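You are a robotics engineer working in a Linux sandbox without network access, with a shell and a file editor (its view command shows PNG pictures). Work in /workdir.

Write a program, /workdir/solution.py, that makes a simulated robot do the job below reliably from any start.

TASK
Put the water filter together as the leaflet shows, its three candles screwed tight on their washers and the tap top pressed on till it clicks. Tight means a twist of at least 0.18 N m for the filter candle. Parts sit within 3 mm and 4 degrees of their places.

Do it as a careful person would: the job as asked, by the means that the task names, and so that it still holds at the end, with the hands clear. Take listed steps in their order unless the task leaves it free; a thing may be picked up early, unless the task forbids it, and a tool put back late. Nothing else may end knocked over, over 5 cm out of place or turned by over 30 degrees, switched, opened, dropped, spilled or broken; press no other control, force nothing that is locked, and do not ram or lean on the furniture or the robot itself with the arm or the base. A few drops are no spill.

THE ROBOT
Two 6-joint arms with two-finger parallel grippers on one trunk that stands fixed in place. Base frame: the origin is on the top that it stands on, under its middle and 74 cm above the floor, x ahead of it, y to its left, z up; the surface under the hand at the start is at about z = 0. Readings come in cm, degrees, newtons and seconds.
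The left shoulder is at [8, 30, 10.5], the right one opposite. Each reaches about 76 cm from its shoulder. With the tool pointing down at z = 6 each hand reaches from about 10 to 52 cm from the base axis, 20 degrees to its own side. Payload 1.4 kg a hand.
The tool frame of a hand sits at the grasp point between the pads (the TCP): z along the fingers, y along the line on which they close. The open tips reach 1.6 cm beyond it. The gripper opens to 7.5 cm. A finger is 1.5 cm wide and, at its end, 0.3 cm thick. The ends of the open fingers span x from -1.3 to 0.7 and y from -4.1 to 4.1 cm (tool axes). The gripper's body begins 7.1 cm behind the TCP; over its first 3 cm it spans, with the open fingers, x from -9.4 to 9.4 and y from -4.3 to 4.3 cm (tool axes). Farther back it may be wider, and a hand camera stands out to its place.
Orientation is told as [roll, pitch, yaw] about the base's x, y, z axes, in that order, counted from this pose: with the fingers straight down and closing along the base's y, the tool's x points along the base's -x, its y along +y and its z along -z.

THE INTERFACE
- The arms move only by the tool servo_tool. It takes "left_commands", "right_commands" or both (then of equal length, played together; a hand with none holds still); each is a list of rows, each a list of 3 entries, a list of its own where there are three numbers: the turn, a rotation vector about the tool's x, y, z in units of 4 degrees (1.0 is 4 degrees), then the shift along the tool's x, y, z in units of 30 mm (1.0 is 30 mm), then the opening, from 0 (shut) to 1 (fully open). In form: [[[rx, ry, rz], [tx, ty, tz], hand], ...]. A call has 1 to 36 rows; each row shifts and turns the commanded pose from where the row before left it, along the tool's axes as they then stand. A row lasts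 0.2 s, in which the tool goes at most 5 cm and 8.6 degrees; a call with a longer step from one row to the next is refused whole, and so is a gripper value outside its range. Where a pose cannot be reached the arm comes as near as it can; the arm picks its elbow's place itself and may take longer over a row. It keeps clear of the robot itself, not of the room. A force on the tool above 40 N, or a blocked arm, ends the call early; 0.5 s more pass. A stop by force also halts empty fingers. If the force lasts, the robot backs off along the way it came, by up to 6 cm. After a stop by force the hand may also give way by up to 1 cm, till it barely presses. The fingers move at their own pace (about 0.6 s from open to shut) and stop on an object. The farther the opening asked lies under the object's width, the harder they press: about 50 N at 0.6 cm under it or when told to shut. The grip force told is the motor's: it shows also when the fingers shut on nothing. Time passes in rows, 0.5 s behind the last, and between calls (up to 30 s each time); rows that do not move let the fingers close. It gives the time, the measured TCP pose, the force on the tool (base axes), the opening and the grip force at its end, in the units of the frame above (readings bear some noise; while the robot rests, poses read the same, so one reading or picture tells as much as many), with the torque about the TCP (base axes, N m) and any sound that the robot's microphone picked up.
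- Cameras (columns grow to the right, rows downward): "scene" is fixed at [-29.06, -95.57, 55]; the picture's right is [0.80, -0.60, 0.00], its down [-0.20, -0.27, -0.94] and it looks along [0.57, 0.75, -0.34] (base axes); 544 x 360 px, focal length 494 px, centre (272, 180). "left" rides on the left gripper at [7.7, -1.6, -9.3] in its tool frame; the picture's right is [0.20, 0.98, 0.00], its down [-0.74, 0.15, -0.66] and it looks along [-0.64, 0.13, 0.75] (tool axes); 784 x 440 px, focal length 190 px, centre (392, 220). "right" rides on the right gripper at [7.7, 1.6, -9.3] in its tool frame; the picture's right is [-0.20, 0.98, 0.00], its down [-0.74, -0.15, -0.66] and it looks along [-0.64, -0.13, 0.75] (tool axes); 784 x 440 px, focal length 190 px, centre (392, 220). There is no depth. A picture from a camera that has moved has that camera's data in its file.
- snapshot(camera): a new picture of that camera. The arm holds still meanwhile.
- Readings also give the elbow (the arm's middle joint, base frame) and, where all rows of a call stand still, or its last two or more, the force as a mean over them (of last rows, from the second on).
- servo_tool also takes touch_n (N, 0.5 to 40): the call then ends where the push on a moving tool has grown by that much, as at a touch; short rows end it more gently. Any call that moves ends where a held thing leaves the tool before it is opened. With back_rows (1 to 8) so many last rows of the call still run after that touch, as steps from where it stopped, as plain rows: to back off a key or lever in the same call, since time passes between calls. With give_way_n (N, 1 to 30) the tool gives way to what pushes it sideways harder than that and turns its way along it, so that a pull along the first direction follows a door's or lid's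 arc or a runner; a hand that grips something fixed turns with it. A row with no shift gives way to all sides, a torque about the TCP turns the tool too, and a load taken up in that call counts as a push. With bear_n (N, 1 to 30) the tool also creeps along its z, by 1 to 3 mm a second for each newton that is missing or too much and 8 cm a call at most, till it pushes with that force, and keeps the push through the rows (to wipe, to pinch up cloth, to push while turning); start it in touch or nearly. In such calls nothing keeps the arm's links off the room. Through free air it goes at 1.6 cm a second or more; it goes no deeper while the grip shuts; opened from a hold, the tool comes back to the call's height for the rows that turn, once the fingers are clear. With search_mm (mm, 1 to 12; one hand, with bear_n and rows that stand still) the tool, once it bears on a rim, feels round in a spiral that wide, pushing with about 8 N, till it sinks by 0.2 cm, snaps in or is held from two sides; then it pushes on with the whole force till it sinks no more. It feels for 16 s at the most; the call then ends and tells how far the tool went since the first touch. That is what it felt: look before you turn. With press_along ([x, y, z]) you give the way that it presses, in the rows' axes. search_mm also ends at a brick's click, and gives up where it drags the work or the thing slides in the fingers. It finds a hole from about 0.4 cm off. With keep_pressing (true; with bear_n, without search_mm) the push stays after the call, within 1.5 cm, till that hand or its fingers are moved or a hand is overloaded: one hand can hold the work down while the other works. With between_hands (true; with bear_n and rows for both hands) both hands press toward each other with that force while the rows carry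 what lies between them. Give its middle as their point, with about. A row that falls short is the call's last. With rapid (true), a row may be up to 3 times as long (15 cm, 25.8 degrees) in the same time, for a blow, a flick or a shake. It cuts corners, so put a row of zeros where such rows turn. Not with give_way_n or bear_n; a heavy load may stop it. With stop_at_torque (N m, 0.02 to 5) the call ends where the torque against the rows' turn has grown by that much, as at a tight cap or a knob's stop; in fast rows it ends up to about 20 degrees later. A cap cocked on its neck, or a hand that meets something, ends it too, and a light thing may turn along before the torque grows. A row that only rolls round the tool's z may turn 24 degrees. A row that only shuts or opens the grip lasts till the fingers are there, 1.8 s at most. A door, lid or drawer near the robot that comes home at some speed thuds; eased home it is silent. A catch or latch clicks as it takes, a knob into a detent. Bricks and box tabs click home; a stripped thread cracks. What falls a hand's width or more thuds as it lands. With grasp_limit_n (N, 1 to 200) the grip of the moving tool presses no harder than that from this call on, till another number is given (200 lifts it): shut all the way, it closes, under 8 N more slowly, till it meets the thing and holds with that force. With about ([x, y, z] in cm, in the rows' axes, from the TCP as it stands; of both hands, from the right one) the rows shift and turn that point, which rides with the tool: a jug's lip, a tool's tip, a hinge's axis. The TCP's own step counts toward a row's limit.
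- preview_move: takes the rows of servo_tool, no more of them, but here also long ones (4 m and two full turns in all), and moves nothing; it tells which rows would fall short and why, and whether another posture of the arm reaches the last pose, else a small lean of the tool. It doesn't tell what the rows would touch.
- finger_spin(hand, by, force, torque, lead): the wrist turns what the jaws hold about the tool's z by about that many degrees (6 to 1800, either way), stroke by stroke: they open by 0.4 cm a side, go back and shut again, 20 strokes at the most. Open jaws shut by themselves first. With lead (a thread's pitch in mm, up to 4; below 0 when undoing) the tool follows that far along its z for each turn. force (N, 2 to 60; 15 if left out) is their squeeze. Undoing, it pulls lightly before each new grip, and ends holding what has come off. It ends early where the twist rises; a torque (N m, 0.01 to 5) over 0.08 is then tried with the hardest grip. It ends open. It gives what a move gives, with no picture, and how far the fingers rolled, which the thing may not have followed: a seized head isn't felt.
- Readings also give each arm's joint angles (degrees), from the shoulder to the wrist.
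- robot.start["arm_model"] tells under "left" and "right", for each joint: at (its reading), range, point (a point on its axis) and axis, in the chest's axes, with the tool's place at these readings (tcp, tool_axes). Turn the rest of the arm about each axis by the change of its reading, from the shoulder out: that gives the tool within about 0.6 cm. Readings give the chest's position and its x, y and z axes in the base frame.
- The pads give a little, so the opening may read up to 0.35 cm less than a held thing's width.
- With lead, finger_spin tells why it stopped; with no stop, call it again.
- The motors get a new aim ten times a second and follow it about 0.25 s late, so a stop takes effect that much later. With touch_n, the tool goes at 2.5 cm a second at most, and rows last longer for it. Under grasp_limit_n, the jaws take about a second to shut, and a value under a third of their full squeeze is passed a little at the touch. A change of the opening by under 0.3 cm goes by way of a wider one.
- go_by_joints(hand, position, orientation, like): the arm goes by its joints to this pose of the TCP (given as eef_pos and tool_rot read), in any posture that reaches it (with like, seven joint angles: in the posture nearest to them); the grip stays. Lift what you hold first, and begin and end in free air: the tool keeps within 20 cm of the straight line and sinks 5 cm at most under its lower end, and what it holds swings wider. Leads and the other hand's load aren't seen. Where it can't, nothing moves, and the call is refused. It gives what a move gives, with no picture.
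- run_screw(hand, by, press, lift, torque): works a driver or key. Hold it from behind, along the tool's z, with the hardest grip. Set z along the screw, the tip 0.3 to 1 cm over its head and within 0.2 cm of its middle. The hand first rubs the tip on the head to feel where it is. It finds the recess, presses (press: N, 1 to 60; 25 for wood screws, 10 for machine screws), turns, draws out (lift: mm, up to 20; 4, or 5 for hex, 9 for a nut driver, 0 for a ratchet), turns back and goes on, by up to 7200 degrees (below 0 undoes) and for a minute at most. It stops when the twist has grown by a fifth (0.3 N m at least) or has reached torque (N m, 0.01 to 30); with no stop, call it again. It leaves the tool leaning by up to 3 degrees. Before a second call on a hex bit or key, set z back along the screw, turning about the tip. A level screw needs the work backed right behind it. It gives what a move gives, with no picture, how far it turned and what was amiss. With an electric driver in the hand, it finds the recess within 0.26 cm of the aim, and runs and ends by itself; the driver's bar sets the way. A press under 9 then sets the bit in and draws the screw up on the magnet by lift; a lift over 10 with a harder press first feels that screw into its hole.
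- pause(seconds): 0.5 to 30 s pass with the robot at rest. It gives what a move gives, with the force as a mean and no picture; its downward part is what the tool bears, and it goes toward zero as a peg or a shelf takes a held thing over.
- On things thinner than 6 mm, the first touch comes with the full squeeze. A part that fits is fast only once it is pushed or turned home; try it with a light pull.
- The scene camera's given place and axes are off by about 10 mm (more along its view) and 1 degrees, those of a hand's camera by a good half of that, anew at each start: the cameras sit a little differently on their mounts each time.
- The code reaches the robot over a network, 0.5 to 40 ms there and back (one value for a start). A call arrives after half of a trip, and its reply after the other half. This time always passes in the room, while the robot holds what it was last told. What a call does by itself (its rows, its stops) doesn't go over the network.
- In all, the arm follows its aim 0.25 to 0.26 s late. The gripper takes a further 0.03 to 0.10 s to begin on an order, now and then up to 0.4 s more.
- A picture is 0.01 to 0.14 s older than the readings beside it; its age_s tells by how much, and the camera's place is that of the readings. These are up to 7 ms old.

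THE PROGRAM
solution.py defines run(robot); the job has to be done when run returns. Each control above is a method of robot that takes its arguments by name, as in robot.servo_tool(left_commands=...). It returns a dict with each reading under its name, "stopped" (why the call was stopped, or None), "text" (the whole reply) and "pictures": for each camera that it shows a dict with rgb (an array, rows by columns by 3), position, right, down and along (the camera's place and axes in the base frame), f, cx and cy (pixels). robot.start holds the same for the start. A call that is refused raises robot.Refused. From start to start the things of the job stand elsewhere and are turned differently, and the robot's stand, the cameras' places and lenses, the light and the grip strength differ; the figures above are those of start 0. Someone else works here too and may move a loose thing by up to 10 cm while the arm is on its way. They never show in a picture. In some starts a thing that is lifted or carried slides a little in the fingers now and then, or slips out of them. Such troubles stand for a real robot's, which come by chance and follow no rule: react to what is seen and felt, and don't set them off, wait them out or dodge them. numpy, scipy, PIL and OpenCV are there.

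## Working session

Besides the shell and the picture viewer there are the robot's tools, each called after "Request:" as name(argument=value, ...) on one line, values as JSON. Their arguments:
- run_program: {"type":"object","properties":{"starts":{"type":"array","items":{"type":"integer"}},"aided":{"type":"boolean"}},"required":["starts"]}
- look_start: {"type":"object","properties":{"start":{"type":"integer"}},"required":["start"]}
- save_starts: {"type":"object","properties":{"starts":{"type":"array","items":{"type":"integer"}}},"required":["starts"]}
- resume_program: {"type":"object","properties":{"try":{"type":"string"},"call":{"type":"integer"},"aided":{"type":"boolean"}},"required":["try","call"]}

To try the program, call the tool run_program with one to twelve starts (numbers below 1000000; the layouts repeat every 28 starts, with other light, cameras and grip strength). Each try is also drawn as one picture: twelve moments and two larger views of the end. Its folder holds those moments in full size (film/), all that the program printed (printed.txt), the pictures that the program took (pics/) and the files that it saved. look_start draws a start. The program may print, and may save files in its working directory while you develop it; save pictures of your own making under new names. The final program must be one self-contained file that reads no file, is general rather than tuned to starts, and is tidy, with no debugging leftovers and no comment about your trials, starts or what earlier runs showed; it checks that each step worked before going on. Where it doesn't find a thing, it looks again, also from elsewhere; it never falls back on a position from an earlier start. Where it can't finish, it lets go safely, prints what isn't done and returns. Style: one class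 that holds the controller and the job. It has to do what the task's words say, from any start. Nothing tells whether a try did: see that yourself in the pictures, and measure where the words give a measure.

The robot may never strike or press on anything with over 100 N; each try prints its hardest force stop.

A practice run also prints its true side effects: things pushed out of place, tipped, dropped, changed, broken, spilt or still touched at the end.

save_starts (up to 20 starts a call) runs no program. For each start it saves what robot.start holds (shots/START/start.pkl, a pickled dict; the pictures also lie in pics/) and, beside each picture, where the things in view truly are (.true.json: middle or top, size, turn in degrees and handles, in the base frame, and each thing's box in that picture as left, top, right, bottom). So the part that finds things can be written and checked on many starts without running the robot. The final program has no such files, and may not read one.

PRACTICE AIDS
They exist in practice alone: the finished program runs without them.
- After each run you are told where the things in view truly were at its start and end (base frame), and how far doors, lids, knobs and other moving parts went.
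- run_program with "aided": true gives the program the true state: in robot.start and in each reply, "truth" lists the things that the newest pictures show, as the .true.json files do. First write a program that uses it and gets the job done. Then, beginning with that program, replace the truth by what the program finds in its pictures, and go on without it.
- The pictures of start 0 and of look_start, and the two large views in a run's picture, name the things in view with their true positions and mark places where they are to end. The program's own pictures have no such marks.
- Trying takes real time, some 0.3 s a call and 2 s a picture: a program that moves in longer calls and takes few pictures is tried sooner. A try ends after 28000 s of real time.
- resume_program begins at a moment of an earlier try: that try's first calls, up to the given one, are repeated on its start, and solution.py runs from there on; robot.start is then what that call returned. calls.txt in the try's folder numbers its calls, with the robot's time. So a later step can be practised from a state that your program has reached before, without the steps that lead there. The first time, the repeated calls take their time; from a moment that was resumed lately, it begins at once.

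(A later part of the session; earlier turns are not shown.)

```bash
cd /workdir; cat src/g_planning.py src/h_handling.py
```

```text
    # ------------------------------------------------------------ choosing grips

    def ease(self, hand, part, hold, tools, rises):
        """How freely the hand can hold the part with each tool pose, raised by these heights (below 0: not at all)."""
        ease = np.full(len(tools), 2.0)
        for up in rises:
            i = np.flatnonzero(ease > 0)
            q = self.joints_for(hand, shift(0, 0, up) @ tools[i])
            i, q = i[joint_margin(q) > 1], q[joint_margin(q) > 1]
            before, ease = ease[i], np.full(len(ease), -1.0)
            if len(i):
                ease[i] = np.minimum(before, self.clearance(hand, q, hold.width + hold.play, ignore=[part], fine=1.4))
        away = (heading(tools[:, :2, 1]) - heading(tools[:, :2, 3] - shoulder(hand)[:2, 3]) + 90) % 360 - 180
        comfort = 1 - (abs(away) / 150) ** 1.5 - abs(lean(tools) - 14) / 100
        return np.where(ease > 0, ease * (0.6 + 0.4 * comfort) * (1 - abs(tools[:, 2, 1])), -1)

    def grip_eases(self, hand, part, T, rises, leaning=False):
        """The ease for each stance, tilt and yaw of the grip, with the part at T.

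        Only a part that has fallen over is held with the fingers leaning back.
        """
        hold = HOLDS[part.kind]
        ways = stances(hold, leaning)
        way, tilts, yaws = grid(np.arange(len(ways)), TILTS, YAWS).T
        tools = squared(T) @ turn(2, yaws) @ grip_pose(hold, tilts, *ways[way.astype(int)].T)
        tried = ((tilts >= 0) | lies(self.pose(part))) & (tools[:, 2, 2] < -0.2) & (abs(tools[:, 2, 1]) < 0.35)
        eases = np.full(len(tools), -1.0)
        eases[tried] = self.ease(hand, part, hold, tools[tried], rises)
        return eases.reshape(-1, len(TILTS), len(YAWS))

    def pick_eases(self, hand, part):
        T = self.pose(part)
        return self.grip_eases(hand, part, T, self.rises(part, part.parent), not part.parent and stands(T))

    def rises(self, part, on):
        """The least and the greatest height at which a part is held over the part it goes on (None: the table)."""
        return [0, 4] if on is None else [0.3, 10.5 if part.kind == "tank" else SEATS[part.kind].entry + 2]

    def best_grip(self, hand, part, picks, places, turned=None):
        """The easiest way to take a part and to set it down, given the ease of each."""
        both = np.minimum(picks[..., None], places[:, :, None]) + 0.2 * (picks[..., None] + places[:, :, None])
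        if turned is not None:
            both[:, :, abs((YAWS - YAWS[:, None] - turned + 60) % 120 - 60) > 5] = -9
        way, tilt, pick, _ = np.unravel_index(both.argmax(), both.shape)
        hold, ease = HOLDS[part.kind], min(both.max() / 1.4, picks[way, tilt, pick] + 0.2)
        side, roll = stances(hold, True)[way]
        grip, square = (turn(2, YAWS[pick]) @ grip_pose(hold, TILTS[tilt], side, r) for r in (roll, 0))
        return Record(hand=hand, part=part, ease=ease, hold=hold, grip=grip, square=square)

    def side_plan(self, part):
        """The easiest grip across the middle of a part that lies, or that stands on its head and is to lie."""
        T, hold = self.pose(part), SIDE_HOLDS[part.kind]
        tilts, yaws, skews = (grid(TILTS, heading(T[:2, 2]) + np.array([0, 180]), np.linspace(-1, 1, 9) * hold.skew)
                              if lies(T) else grid(TILTS, YAWS, [0])).T
        tools, square = (shift(*middle(part.kind, T)[:2], 0) @ turn(2, yaws + skew) @ grip_pose(hold, tilts)
                         for skew in (skews, 0))
        worth = 1 - abs(tilts - 10) / 150 - abs(skews) / 80 if lies(T) else np.minimum(abs(tilts) / 32, 1) ** 2
        eases = np.array([self.ease(hand, part, hold, tools, self.rises(part, None)) * worth for hand in SIDES])
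        hand, best = np.unravel_index(eases.argmax(), eases.shape)
        return Record(hand=list(SIDES)[hand], part=part, ease=eases.max(), hold=hold, spot=None,
                      grip=inv(squared(T)) @ tools[best], square=inv(squared(T)) @ square[best])

    def lying_seat(self, hand, part):
        """A place and a direction to lay the held part in, from which it can be taken to its seat.

        Where the hand cannot tilt far enough, the part is let go at a slant, from which it tips over.
        """
        kind, (x, _, z), best = part.kind, part.pose[:3, 2], (0.2, None)
        level, seat = np.degrees(np.arctan(-z / x)), self.next_seat(kind)
        flat, slanted = (on_table(kind, tool_pose(YAWS[::2], tilt) @ part.pose)
                         for tilt in (level, np.clip(level, -34, 30)))
        places = self.supposing(part, flat[0], lambda: {h: self.seat_eases(h, part, seat) for h in SIDES})

        def onward():
            return max(0.25, *(self.best_grip(h, part, self.pick_eases(h, part), places[h]).ease for h in SIDES))
        for spot in shift(*self.free_spots(part)[:40].T, 0):
            eases = self.ease(hand, part, self.arms[hand].hold, spot @ slanted @ inv(part.pose), self.rises(part, None))
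            for i in np.flatnonzero(eases > best[0]):
                worth = min(eases[i], self.supposing(part, spot @ flat[i], onward))
                if worth > best[0]:
                    best = worth, Record(on=None, pose=spot @ slanted[i], rest=spot @ flat[i])
            if best[0] > 1:
                break
        return best[1]

    def seat_eases(self, hand, part, seat):
        """Like grip_eases at the seat, where a canted part makes up for a hand that is tilted too little."""
        upright = self.grip_eases(hand, part, self.seat_pose(seat), self.rises(part, seat.on))
        eases = upright.copy()
        for steps in range(1, SEATS[part.kind].cant // 4 + 1):
            eases[:, :-steps] = np.maximum(eases[:, :-steps], upright[:, steps:] * cant_worth(part.kind, 4 * steps))
        return eases

    def direct_plan(self, part, seat):
        turned = heading(self.seat_pose(seat)[:2, 0]) - heading(self.pose(part)[:2, 0]) if part.kind == "deck" else None
        plans = [self.best_grip(hand, part, self.pick_eases(hand, part), self.seat_eases(hand, part, seat), turned)
                 for hand in SIDES]
        return max(plans, key=lambda plan: plan.ease + 0.3 * (plan.hand == "left" and plan.ease > 0.9))

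    def free_spots(self, part):
        """Places on the table with room round them for the part, the best first."""
        room = distance_transform_edt((self.clutter == 0) & (TABLE[..., 1] < self.wall) & (TABLE[..., 0] > 14))
        for other in self.parts:
            for x, y, _, radius, *_ in solids(other.kind, other.pose) if other is not part and not other.parent else []:
                room = np.minimum(room, norm(TABLE - (x, y), axis=-1) - radius)
        room = room[::3, ::3] - max(SOLIDS[part.kind][0, 3], bounding_ball(part.kind)[0][2])
        spots, room = TABLE[::3, ::3][room > 2.5], room[room > 2.5]
        way = norm(spots - self.pose(part)[:2, 3], axis=1) + 2 * abs(norm(spots - [6, 30], axis=1) - 40)
        return spots[np.argsort(way / 10 - np.minimum(room, 6))]

    def supposing(self, part, T, question):
        """The answer to the question if the part rested on the table at this pose."""
        before, (part.parent, part.pose) = (part.parent, part.pose), (None, T)
        answer = question()
        part.parent, part.pose = before
        return answer

    def relay_plan(self, part, worth):
        """A way to stand the part at another spot, for which the function tells how much that is worth."""
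        picks, best = {hand: self.pick_eases(hand, part) for hand in SIDES}, Record(ease=-9)
        hands = [hand for hand in SIDES if picks[hand].max() > 0]
        for spot in self.free_spots(part)[:60] if hands else []:
            plan = max((self.best_grip(hand, part, picks[hand], self.grip_eases(
                hand, part, shift(*spot, 0), self.rises(part, None))) for hand in hands), key=lambda plan: plan.ease)
            if plan.ease > best.ease + 0.05:
                plan.ease, plan.spot = min(plan.ease, self.supposing(part, shift(*spot, 0), worth)), spot
                best = max(best, plan, key=lambda plan: plan.ease)
            if best.ease > 1.2:
                break
        return best

    def drag_plan(self, part, worth):
        """A way to slide the filter away from a part, to a pose of which the function tells how much it is worth."""
        base, (tilts, yaws) = self.all_of("base")[0], grid(TILTS[TILTS >= 0], YAWS).T
        grips = shift(*TAP) @ turn(2, yaws) @ grip_pose(TAP_HOLD, tilts)
        eases = {hand: self.ease(hand, None, TAP_HOLD, base.pose @ grips, [0, 4]) for hand in SIDES}
        hand, best = max(SIDES, key=lambda hand: eases[hand].max()), Record(ease=-9)
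        grip, riders = grips[eases[hand].argmax()], [other for other in self.parts if other.parent]
        away = heading(base.pose[:2, 3] - self.pose(part)[:2, 3])
        for way, aside, yaw in grid([0, 4, 7], [0, -35, 35, -70, 70], [0, 24, -24]):
            goal = shift(*turn(2, away + aside)[:3, 0] * way) @ base.pose @ turn(2, yaw)
            most = min(eases[hand].max(), 1.0) - way / 50 - abs(yaw) / 1000
            if most <= best.ease or aside and not way:
                continue
            q = self.joints_for(hand, np.array(between(base.pose @ grip, goal @ grip, 1, 5)))
            free = self.clearance(hand, q, load=(base, inv(grip)), ignore=riders)
            if (free > np.minimum(0.15 * np.arange(1, len(q) + 1), 0.4)).all():
                ease = min(self.supposing(base, goal, worth) - way / 50, most)
                best = max(best, Record(hand=hand, part=base, ease=ease, grip=grip, goal=goal), key=lambda p: p.ease)
        return best

    def easing_move(self, part, seat):
        """The best move that makes a part easier to fit: of the part itself, or of another that is in the way."""
        def access():
            sideways = [] if stands(self.pose(part)) else [self.side_plan(part).ease]
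            return max([self.pick_eases(hand, part).max() for hand in SIDES] + sideways)
        moves, now = [self.relay_plan(part, lambda: self.direct_plan(part, seat).ease)], access()
        if not stands(self.pose(part)) and moves[0].ease < 0.7:
            moves.append(self.side_plan(part))
        for other in self.parts if now < 0.8 else []:
            if (other is not part and not other.parent and other.kind != "base"
                    and self.supposing(other, shift(-99, 0, 0), access) > now + 0.4):
                moves.append(self.relay_plan(other, access))
        if max(now, *(move.ease for move in moves)) < 0.2:
            moves.append(self.drag_plan(part, access))
        return max(moves, key=lambda move: move.ease)

    def turn_seat(self, hand, part, seat):
        """Turns and cants the seat the way that suits the hand that holds the part; gives the ease of that."""
        yaws, cants = grid(np.arange(0, 360, 120 if part.kind == "deck" and seat.on else 5),
                           np.arange(0, SEATS[part.kind].cant + 1 if seat.on else 1, 4)).T
        toward = turn(2, heading(part.pose[1, :2]) - 90) @ shift(0, 0, SEATS[part.kind].entry)
        raised = shift(0, 0, SOLIDS[part.kind][:, 3].max() * np.sin(cants * DEG))
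        poses = shift(*seat.place) @ turn(2, yaws) @ toward @ raised @ turn(1, -cants) @ inv(toward)
        tools = self.pose(seat.on) @ poses @ inv(part.pose)
        ease = self.ease(hand, part, self.arms[hand].hold, tools, self.rises(part, seat.on))
        best = (ease * cant_worth(part.kind, cants)).argmax()
        seat.pose, seat.rest = poses[best], shift(*seat.place) @ turn(2, yaws[best])
        return ease.max()

    # ------------------------------------------------------------ taking and placing

    def confirm(self, hand, *parts):
        """Looks, and insists that these parts are where they are thought to be."""
        parts = [self.whole(part) for part in parts if part]
        before = [self.pose(part) for part in parts]
        for part in parts:
            part.missed = 0
        self.look(hand)
        for part, T in zip(parts, before):
            if part.missed or norm((self.pose(part) - T)[:3, 3]) > 2:
                raise Setback("the %s is not where it was" % part.kind)

    def come_near(self, hand, goal, *parts):
        """Goes to the goal (a function of the estimate), with a look at the parts on the way."""
        stops = [shift(0, 0, up) @ goal() @ shift(0, 0, -back) for up, back in ((6, 5), (3, 7), (0, 9), (9, 0), (0, 5))]
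        free = self.clearance(hand, self.joints_for(hand, np.array(stops)), load=self.load(hand)) > 1.5
        if free.any() and norm((self.pose(hand) - goal())[:3, 3]) > 12:
            self.go(hand, stops[free.argmax()])
            self.confirm(hand, *parts)
        self.go(hand, goal())
        self.confirm(hand, *parts)

    def pick(self, plan):
        """Takes a part and lifts it."""
        hand, part, arm, hold = plan.hand, plan.part, self.arms[plan.hand], plan.hold
        lift = self.rises(part, part.parent)[-1]

        def tool(up):
            return shift(0, 0, up) @ squared(self.pose(part)) @ plan.grip
        self.park(OTHER[hand])
        arm.hold, arm.gap = hold, hold.width + hold.play
        above = min(SOLIDS[part.kind][:, 5].max() - hold.low + 2, lift) if stands(self.pose(part)) else lift
        self.come_near(hand, lambda: tool(above), part)
        self.settle(hand, tool(0.2))
        self.confirm(hand, part)
        for _ in range(3):
            if norm((self.pose(hand) - tool(0))[:3, 3]) > 0.13:
                self.settle(hand, tool(0))
        self.insist_on_arrival(hand, tool(0), 0.4)
        if hold.low < 0.5:
            self.slide(hand, tool(-0.6), 0.3)
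        self.set_gap(hand, 0)
        self.note("shut", hand, part)
        if not self.grips(hand):
            part.missed, part.upset = 1, 2
            raise Setback("the fingers missed the %s" % part.kind)
        self.attach(part, hand)
        arm.held, part.pose = part, inv(plan.square) @ plan.grip @ part.pose
        self.centre_in_fingers(part)
        part.gripped = part.pose
        self.settle(hand, shift(0, 0, lift) @ self.pose(hand), within=3)
        self.confirm(hand, part)

    def centre_in_fingers(self, part):
        """Closing fingers draw a part to their middle, and shake it a little."""
        pinch = inv(part.pose) @ PINCH
        self.loosen(part, adjoint(pinch) @ spread([0.05, 0.3, 0.05], [2, 1.2, 2]) @ adjoint(pinch).T)
        point, across = np.r_[unit(pinch[:2, 3]) * HOLDS[part.kind].radius, pinch[2, 3]], part.pose[1, :3]
        row, off = np.r_[across, np.cross(point, across)], apply(part.pose, point)[1]
        self.learn(self.relative(part, part.parent)[1], np.outer(row, row) / 0.05 ** 2, -row * off / 0.05 ** 2)

    def seat_pose(self, seat, up=0.0):
        return self.pose(seat.on) @ shift(0, 0, up) @ seat.pose

    def off_seat(self, part, seat):
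        """The small motion that leads from the seat to the part."""
        return as_motion(inv(self.seat_pose(seat)) @ self.pose(part))

    def hover(self, hand, part, seat):
        """Brings the held part over its seat."""
        top = self.rises(part, seat.on)[-1]
        self.come_near(hand, lambda: self.seat_pose(seat, top) @ inv(part.pose), seat.on and part, seat.on)

    def line_up(self, hand, part, seat, up):
        """Holds the part that high over its seat, and in line with it."""
        self.settle(hand, self.seat_pose(seat, up) @ inv(part.pose))
        self.confirm(hand, part, seat.on)
        for _ in range(3):
            self.note("hover", hand, part, seat)
            if norm(self.off_seat(part, seat)[:2]) < 0.11:
                break
            self.settle(hand, self.seat_pose(seat, up) @ inv(part.pose))

    def lower(self, hand, part, seat, up, wiggle=0.0):
        """Aims the part at that height over its seat, circling if asked; gives the height that it reaches."""
        poses = self.line(hand, self.seat_pose(seat, up) @ inv(part.pose), 0.3)
        if wiggle:
            share = np.linspace(0, 1, 21)
            radius, angle = wiggle * np.minimum(1, np.minimum(2 * share, 8 - 8 * share)), 5 * np.pi * share
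            poses += list(shift(radius * np.cos(angle), radius * np.sin(angle), 0) @ poses[-1])
        stopped = self.play(hand, poses)
        self.note("lower", hand, part, seat, up, wiggle)
        if stopped:
            raise Setback("the %s hand was stopped (%s)" % (hand, stopped))
        return self.off_seat(part, seat)[2]

    def insert(self, hand, part, seat):
        """Leads the part down into its seat; where it stays on the rim, it is eased in or lifted and led in anew.

        The soft arm gives way forward when a wide part bears on a rim, so the later tries aim farther back.
        """
        entry, aim = SEATS[part.kind].entry, seat.pose
        back = turn(2, heading((aim @ inv(part.pose))[:2, 1]) + 90)[:3, 0] * SOLIDS[part.kind][0, 3]
        for share in (0.015 * (part.kind == "tank"), 0.06, 0.1, 0.03):
            seat.pose = shift(*back * share) @ aim
            self.line_up(hand, part, seat, entry + 0.55)
            for up in np.linspace(entry, -0.35, 2 + int(entry + 0.2))[1:]:
                if not any(self.lower(hand, part, seat, up, wiggle) < max(up + 0.35, 0.2) for wiggle in (0, 0.3, 0.5)):
                    break
            if self.off_seat(part, seat)[2] < max(0.2, entry / 4):
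                return
            self.look(hand)
        raise Setback("the %s does not go in" % part.kind, regrip=True)

    def press_till_click(self, hand, part, seat):
        for up in (-0.7, -1.1, -1.6, -2.2):
            if "snap" in self.heard:
                return
            self.lower(hand, part, seat, up)
        if "snap" not in self.heard:
            raise Setback("the %s does not click" % part.kind, regrip=True)

    def release(self, hand, part, seat):
        """Takes the push off a part and lets go of it."""
        arm = self.arms[hand]
        self.slide(hand, self.pose(hand))
        self.set_gap(hand, arm.hold.width + arm.hold.play)
        arm.held, seat.pose = None, seat.rest
        if seat.on:
            self.put(part, seat.on, seat.pose, spread(0.25, [3, 3, 1]))
            self.loosen_stack(0.05)
        else:
            self.put(part, None, seat.pose, on_level(part.kind, seat.pose, 0.3, 2))

    def draw_back(self, hand):
        self.settle(hand, self.clear_of(hand, self.pose(hand), 3.5), within=2.2)

    def loosen_stack(self, by):
        """Allows for the filter having been nudged along the table."""
        self.loosen(self.all_of("base")[0], spread([by, by, 0], [0, 0, 9 * by]))

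    def sits_right(self, hand, part, seat):
        """Tells, if need be from several sides, whether a part that was let go sits as it should."""
        self.draw_back(hand)
        for count in range(4):
            fit = (self.inspect(hand, part) if count else self.look(hand)).fits[part.at]
            off = self.off_seat(part, seat)
            self.note("seated", hand, part, seat)
            right = (norm(off[:2]) < (0.2 if part.kind in LOOSE_FITS else 0.35) and off[2] < 0.2
                     and norm(off[3:5]) < 1.2 * DEG + 0.1 / SOLIDS[part.kind][0, 3])
            if right and fit and fit.good:
                break
            self.loosen(part, spread(0.15, [2, 2, 0.5]))
        if part.missed and part.kind != "tank":
            self.lose(part)
            return False
        if right:
            matrix = inv(spread([0.06, 0.06, 0.02], [0.2, 0.2, 90]))
            self.learn(self.relative(part, seat.on)[1], matrix, -matrix @ off)
        return right

    def lose(self, part):
        """Takes it that the part has fallen on the table."""
        below = shift(*self.pose(part)[:2, 3], 0)
        self.put(part, None, below, on_level(part.kind, below, 0.3, 2))
        part.missed, part.upset, part.fell, part.sureness = 2, 3, True, 0

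    def drag(self, plan):
        """Slides the filter along the table by its tap."""
        hand, base, gap = plan.hand, plan.part, TAP_HOLD.width + TAP_HOLD.play
        self.park(OTHER[hand])
        self.arms[hand].gap = gap
        self.come_near(hand, lambda: shift(0, 0, 4) @ base.pose @ plan.grip, base)
        self.settle(hand, base.pose @ plan.grip)
        self.set_gap(hand, 0)
        self.slide(hand, plan.goal @ plan.grip, 0.4)
        self.set_gap(hand, gap)
        self.put(base, None, plan.goal, on_level("base", plan.goal, 0.7, 5))
        self.draw_back(hand)
        self.confirm(hand, base)

    def set_down(self, hand, part, spot=None):
        """Puts the held part on the table: at this spot, or at the first free one that the hand gets at."""
        if self.arms[hand].hold is HOLDS[part.kind]:
            seats = (make_seat(None, (*at, 0)) for at in (self.free_spots(part) if spot is None else [spot]))
            seat = next((seat for seat in seats if self.turn_seat(hand, part, seat) > 0.4), None)
        else:
            seat = self.lying_seat(hand, part)
        if not seat:
            raise Setback("there is no room to set the %s down" % part.kind)
        self.hover(hand, part, seat)
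        self.lower(hand, part, seat, -0.3)
        self.release(hand, part, seat)
        part.upset = 2 * lies(part.pose)
        self.draw_back(hand)
        self.confirm(hand, part)
```

```bash
cd /workdir; cat src/i_screwing.py src/j_job.py; cat dev/x11.py; cat dev/x9.py
```

```text
    # ------------------------------------------------------------ screwing

    def best_stroke(self, hand, candle):
        """The grip and the two yaws between which the hand can turn a candle farthest."""
        ease, strokes = self.grip_eases(hand, candle, self.pose(candle), [0])[0], []
        for count in range(3, 14):
            spans = np.array([np.roll(ease, -k, 1) for k in range(count)])
            worth = np.minimum(spans.min(0) - 1.1, 0) * 100 + 10 * count + 10 * spans.mean(0)
            tilt, first = np.unravel_index(worth.argmax(), worth.shape)
            strokes.append(Record(worth=worth.max(), hand=hand, grip=grip_pose(HOLDS["candle"], TILTS[tilt]),
                                  end=YAWS[first], start=YAWS[first] + 10 * (count - 1)))
        return max(strokes, key=lambda stroke: stroke.worth)

    def last_yaw(self, stroke, candle):
        """The yaw at which a stroke must end at the latest, for the sake of the joints."""
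        yaws = np.arange(stroke.start, stroke.end - 9, -1.0)
        q = self.joints_for(stroke.hand, shift(*self.pose(candle)[:3, 3]) @ turn(2, yaws) @ stroke.grip)
        yaws = yaws[np.cumprod(joint_margin(q + self.arms[stroke.hand].trim) > 1) > 0]
        if len(yaws) < 15:
            raise Setback("the %s hand cannot turn the candle" % stroke.hand)
        return yaws[-1]

    def swing(self, stroke, candle, start, end, sink=0.0, **options):
        """Swings the hand round the candle's axis; gives the yaw reached and the twist against the hand."""
        hand, yaws = stroke.hand, np.linspace(start, end, int(abs(end - start) / 7.5) + 2)[1:]
        tools = shift(*self.pose(candle)[:3, 3] - [0, 0, sink]) @ turn(2, yaws) @ stroke.grip
        stopped = self.play(hand, link_frames(hand, self.joints_for(hand, tools) + self.arms[hand].trim)[6], **options)
        if stopped and "torque" not in stopped:
            raise Setback("the %s hand was stopped (%s)" % (hand, stopped))
        reached = end + (heading(self.pose(hand)[:2, 1]) - 90 - end + 180) % 360 - 180 if stopped else end
        self.note("swing", hand, candle, reached)
        return reached, np.inf if stopped else self.reply[hand + "_torque"][2]

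    def tighten(self, stroke, candle, yaw, last):
        """Turns on in small steps while the twist holds up, and judges it by their mean; gives the yaw reached."""
        twists = []
        while yaw - 3 >= last and len(twists) < 8:
            yaw, twist = self.swing(stroke, candle, yaw, yaw - 3, 0.1)
            twists.append(twist)
            if len(twists) >= 4 and np.mean(twists[-3:]) > 0.32 or len(twists) >= 3 and np.mean(twists[-3:]) < 0.08:
                break
        candle.twist = np.mean(twists[-4:]) if len(twists) >= 4 else 0
        candle.tight = candle.twist > (0.22 if len(twists) == 8 else 0.26)
        return yaw

    def screw(self, candle):
        """Turns a candle, stroke by stroke, until it is tight."""
        strokes = [self.best_stroke(hand, candle) for hand in SIDES]
        stroke = max(strokes, key=lambda stroke: stroke.worth + 20 * (stroke.hand == "left"))
        hand, gap, turned = stroke.hand, HOLDS["candle"].width + 1.3, 0

        def tool():
            return shift(*self.pose(candle)[:3, 3]) @ turn(2, stroke.start) @ stroke.grip
        self.park(OTHER[hand])
        self.arms[hand].gap = gap
        self.come_near(hand, lambda: self.clear_of(hand, tool(), 3), candle)
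        while not candle.tight:
            if turned > 2400:
                raise Setback("the candle does not get tight", gravity=4)
            yaw, last, left = stroke.start, self.last_yaw(stroke, candle), candle.pose[2, 3] - THREAD_END
            end = max(stroke.end, last)
            self.settle(hand, tool())
            self.set_gap(hand, 0)
            while yaw > end and not candle.tight:
                goal = max(yaw - 30, end) if left < 0.14 else end
                yaw, twist = self.swing(stroke, candle, yaw, goal, 0.1, stop_at_torque=0.25)
                if twist > 0.16:
                    yaw = self.tighten(stroke, candle, yaw, last)
            self.set_gap(hand, gap)
            turned += stroke.start - yaw
            candle.pose = shift(0, 0, -min(PITCH * (stroke.start - yaw) / 360, max(left, 0))) @ candle.pose
            self.loosen(candle, spread([0.01, 0.01, 0.04], 0.1))
            self.loosen_stack(0.4 if candle.tight else 0.05)
            if candle.tight:
                self.draw_back(hand)
            else:
                self.swing(stroke, candle, yaw, stroke.start)
            self.confirm(hand, candle, candle.parent)
            self.note("stroke", turned, candle.pose[:3, 3])

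    def screw_down(self, candle):
        """Screws a candle tight, and sees that it has come down on its washer."""
        self.search("base")
        if not candle.tight:
            self.screw(candle)
        for _ in range(2):
            self.inspect(self.busy_hand(), candle.parent)
        if candle.pose[2, 3] > THREAD_END + 0.2:
            candle.tight = False
            raise Setback("the candle binds above its washer")

    # ------------------------------------------------------------ the steps of the leaflet

    def centred(self, kind, on):
        """The middle of a part's seat; a part with much play makes up for how far those below it are off."""
        off, below = np.zeros(3), on
        while kind in LOOSE_FITS and below.parent:
            off, below = off + self.pose(below.parent)[:3, :2] @ below.pose[:2, 3], below.parent
        return -off @ self.pose(on)[:3, :3] * min(0.6, 0.1 / (norm(off) + 1e-9))

    def next_seat(self, kind):
        """The seat for a part of this kind; of the three studs, the farthest free one."""
        on, taken = self.all_of(SEATS[kind].on)[0], [part.seat.place[:2] for part in self.all_of(kind) if part.seat]
        places = [TAP] if kind in ("seal", "tap top") else STUDS if COUNTS[kind] == 3 else [self.centred(kind, on)]
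        places = [at for at in places if all(norm(np.subtract(at[:2], other)) > 1 for other in taken)]
        at = max(places, key=lambda at: norm((apply(self.pose(on), at) - shoulder("left")[:3, 3])[:2]))
        return make_seat(on, (*at[:2], SEATS[kind].height))

    def holder(self):
        return next((hand for hand, arm in self.arms.items() if arm.held), None)

    def fetch(self, kind, seat):
        """Takes up a part of this kind with a grip that suits its seat, if need be by way of another spot."""
        for _ in range(4):
            self.search(kind)
            loose = [part for part in self.all_of(kind) if not part.seat and (part.parent or not part.missed)]
            for part in loose:
                if part.upset and kind in FALLEN_MARKS and not part.parent:
                    self.study(part)
            plan = max((self.direct_plan(part, seat) for part in [p for p in loose if p.parent] or loose),
                       key=lambda plan: plan.ease)
            relay = self.easing_move(plan.part, seat) if plan.ease < 0.7 else plan
            if relay.ease < max(plan.ease + 0.2, 0.15):
                break
            self.note("plan", relay)
            if relay.part.kind == "base":
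                self.drag(relay)
            else:
                self.pick(relay)
                self.set_down(relay.hand, relay.part, relay.spot)
        self.note("plan", plan)
        if plan.ease < 0.15:
            self.inspect(self.viewing_hand(plan.part), plan.part)
            raise Setback("no hand can take the %s to its place" % kind)
        self.pick(plan)

    def place(self, kind):
        """Takes a part of this kind to its seat and lets go of it there."""
        self.search("base")
        seat = self.next_seat(kind)
        if not self.holder():
            self.fetch(kind, seat)
        hand = self.holder()
        part = self.arms[hand].held
        if self.turn_seat(hand, part, seat) < 0.1:
            self.set_down(hand, part)
            raise Setback("the %s needs another grip" % kind)
        self.park(OTHER[hand])
        self.hover(hand, part, seat)
        self.heard = ""
        self.insert(hand, part, seat)
        if kind == "tap top":
            self.press_till_click(hand, part, seat)
        self.release(hand, part, seat)
        return hand, part, seat

    def fit(self, kind):
        """Places a part of this kind until it sits right, and screws it down if it is a candle."""
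        for _ in range(4):
            for arm in self.arms.values():
                arm.refused, arm.stumbles = np.zeros((0, 6)), []
            hand, part, seat = self.persist(kind, self.place, kind)
            if self.persist(kind, self.sits_right, hand, part, seat) or "snap" in self.heard and part.parent:
                part.seat = seat
                return self.persist(kind, self.screw_down, part) if kind == "candle" else None
            self.note("setback", Setback("does not sit right"))
            print("Setback: the %s does not sit right." % kind)
        raise Setback("the %s does not sit right" % kind)

    def recover(self, kind, afresh):
        """After a setback: gets the hands free, and finds again what has moved or fallen."""
        for hand, arm in self.arms.items():
            if arm.held and not self.grips(hand):
                self.lose(arm.held)
                arm.held = None
            elif arm.held and arm.held.missed:
                self.put(arm.held, hand, arm.held.gripped, self.mishap(arm.held))
            if not arm.held and not arm.gap:
                self.set_gap(hand, self.reply[hand + "_finger_gap"] + 1.5)
            if not self.is_parked(hand):
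                self.slide(hand, self.clear_of(hand, self.pose(hand), 4))
                self.look(hand)
            if arm.held and (afresh or arm.held.kind != kind):
                self.set_down(hand, arm.held)

    def shun_stumbles(self):
        """A posture in which things have gone wrong twice is shunned."""
        for hand, arm in self.arms.items():
            if any(abs(arm.q - q).max() < 3 for q in arm.stumbles) and not self.is_parked(hand):
                arm.refused = np.vstack([arm.refused, arm.q])
            arm.stumbles.append(arm.q)

    def persist(self, kind, step, *arguments):
        """Does a step, and after a setback tries it anew."""
        troubles = []
        while sum(trouble.gravity for trouble in troubles) < 10:
            try:
                if troubles:
                    self.recover(kind, troubles[-1].regrip or len(troubles) % 3 == 0)
                return step(*arguments)
            except (Setback, ValueError) as trouble:
                self.note("setback", trouble)
                print("Setback: %s." % trouble)
                troubles.append(trouble if isinstance(trouble, Setback) else Setback("no plan: %s" % trouble))
                self.shun_stumbles()
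        raise troubles[-1]

    def park_both(self):
        for hand in SIDES:
            self.park(hand)

    def withdraw(self):
        """Sets down what is still held and folds both arms away."""
        try:
            if self.holder():
                self.persist(None, self.recover, None, True)
            self.persist(None, self.park_both)
        except Setback as setback:
            print("The arms are not folded away: %s." % setback)
            for hand, arm in self.arms.items():
                if arm.held:
                    self.slide(hand, shift(0, 0, -self.pose(arm.held)[2, 3]) @ self.pose(hand), touch_n=6)
                    self.set_gap(hand, FULL_GAP)

    def assemble(self):
        steps = list(STEPS)
        try:
            self.survey()
            while steps:
                self.note("step", steps[0])
                self.fit(steps[0])
                steps.pop(0)
            twists = ", ".join("%.2f" % candle.twist for candle in self.all_of("candle"))
            print("The water filter is put together; its candles are tight at %s N m." % twists)
        except Setback as setback:
            print("Not fitted: %s (%s)." % (", ".join(steps), setback))
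        self.withdraw()


def run(robot):
    FilterAssembly(robot).assemble()
@guarded
def run(robot,box):
    job=Dev(Recorder(robot));box.append(job);job.pictures=False
    job.survey();base=job.all_of('base')[0]
    for _ in range(2):
        T=base.pose
        def worth():
            m=as_motion(inv(T)@base.pose);return 1-abs(m[5]/DEG+24)/50
        plan=job.drag_plan(worth);say('DRAGPLAN',plan.ease)
        if plan.ease>0: job.persist(None,job.drag,plan)
    job.withdraw()
@guarded
def run(robot,box):
    job=Dev(Recorder(robot));box.append(job)
    job.survey();base=job.all_of('base')[0]
    def force(yaw):
        T=base.pose
        def worth():
            m=as_motion(inv(T)@base.pose);return 1-abs(m[5]/DEG-yaw)/50+norm(m[:2])/15
        plan=job.drag_plan(worth);say('DRAGPLAN',plan.ease)
        if plan.ease>0:
            job.note('plan',plan);job.persist(None,job.drag,plan)
            t=truth_of(job,base);say('DRAGGED from',T[:2,3],heading(T[:2,0]),'goal',plan.goal[:2,3],heading(plan.goal[:2,0]),'est',base.pose[:2,3],heading(base.pose[:2,0]),'true',t and (true_pose(t)[:2,3],heading(true_pose(t)[:2,0]),t['tilt']))
    force(24)
    job.fit('seal');job.fit('tap top')
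    force(-24)
    job.withdraw()
```

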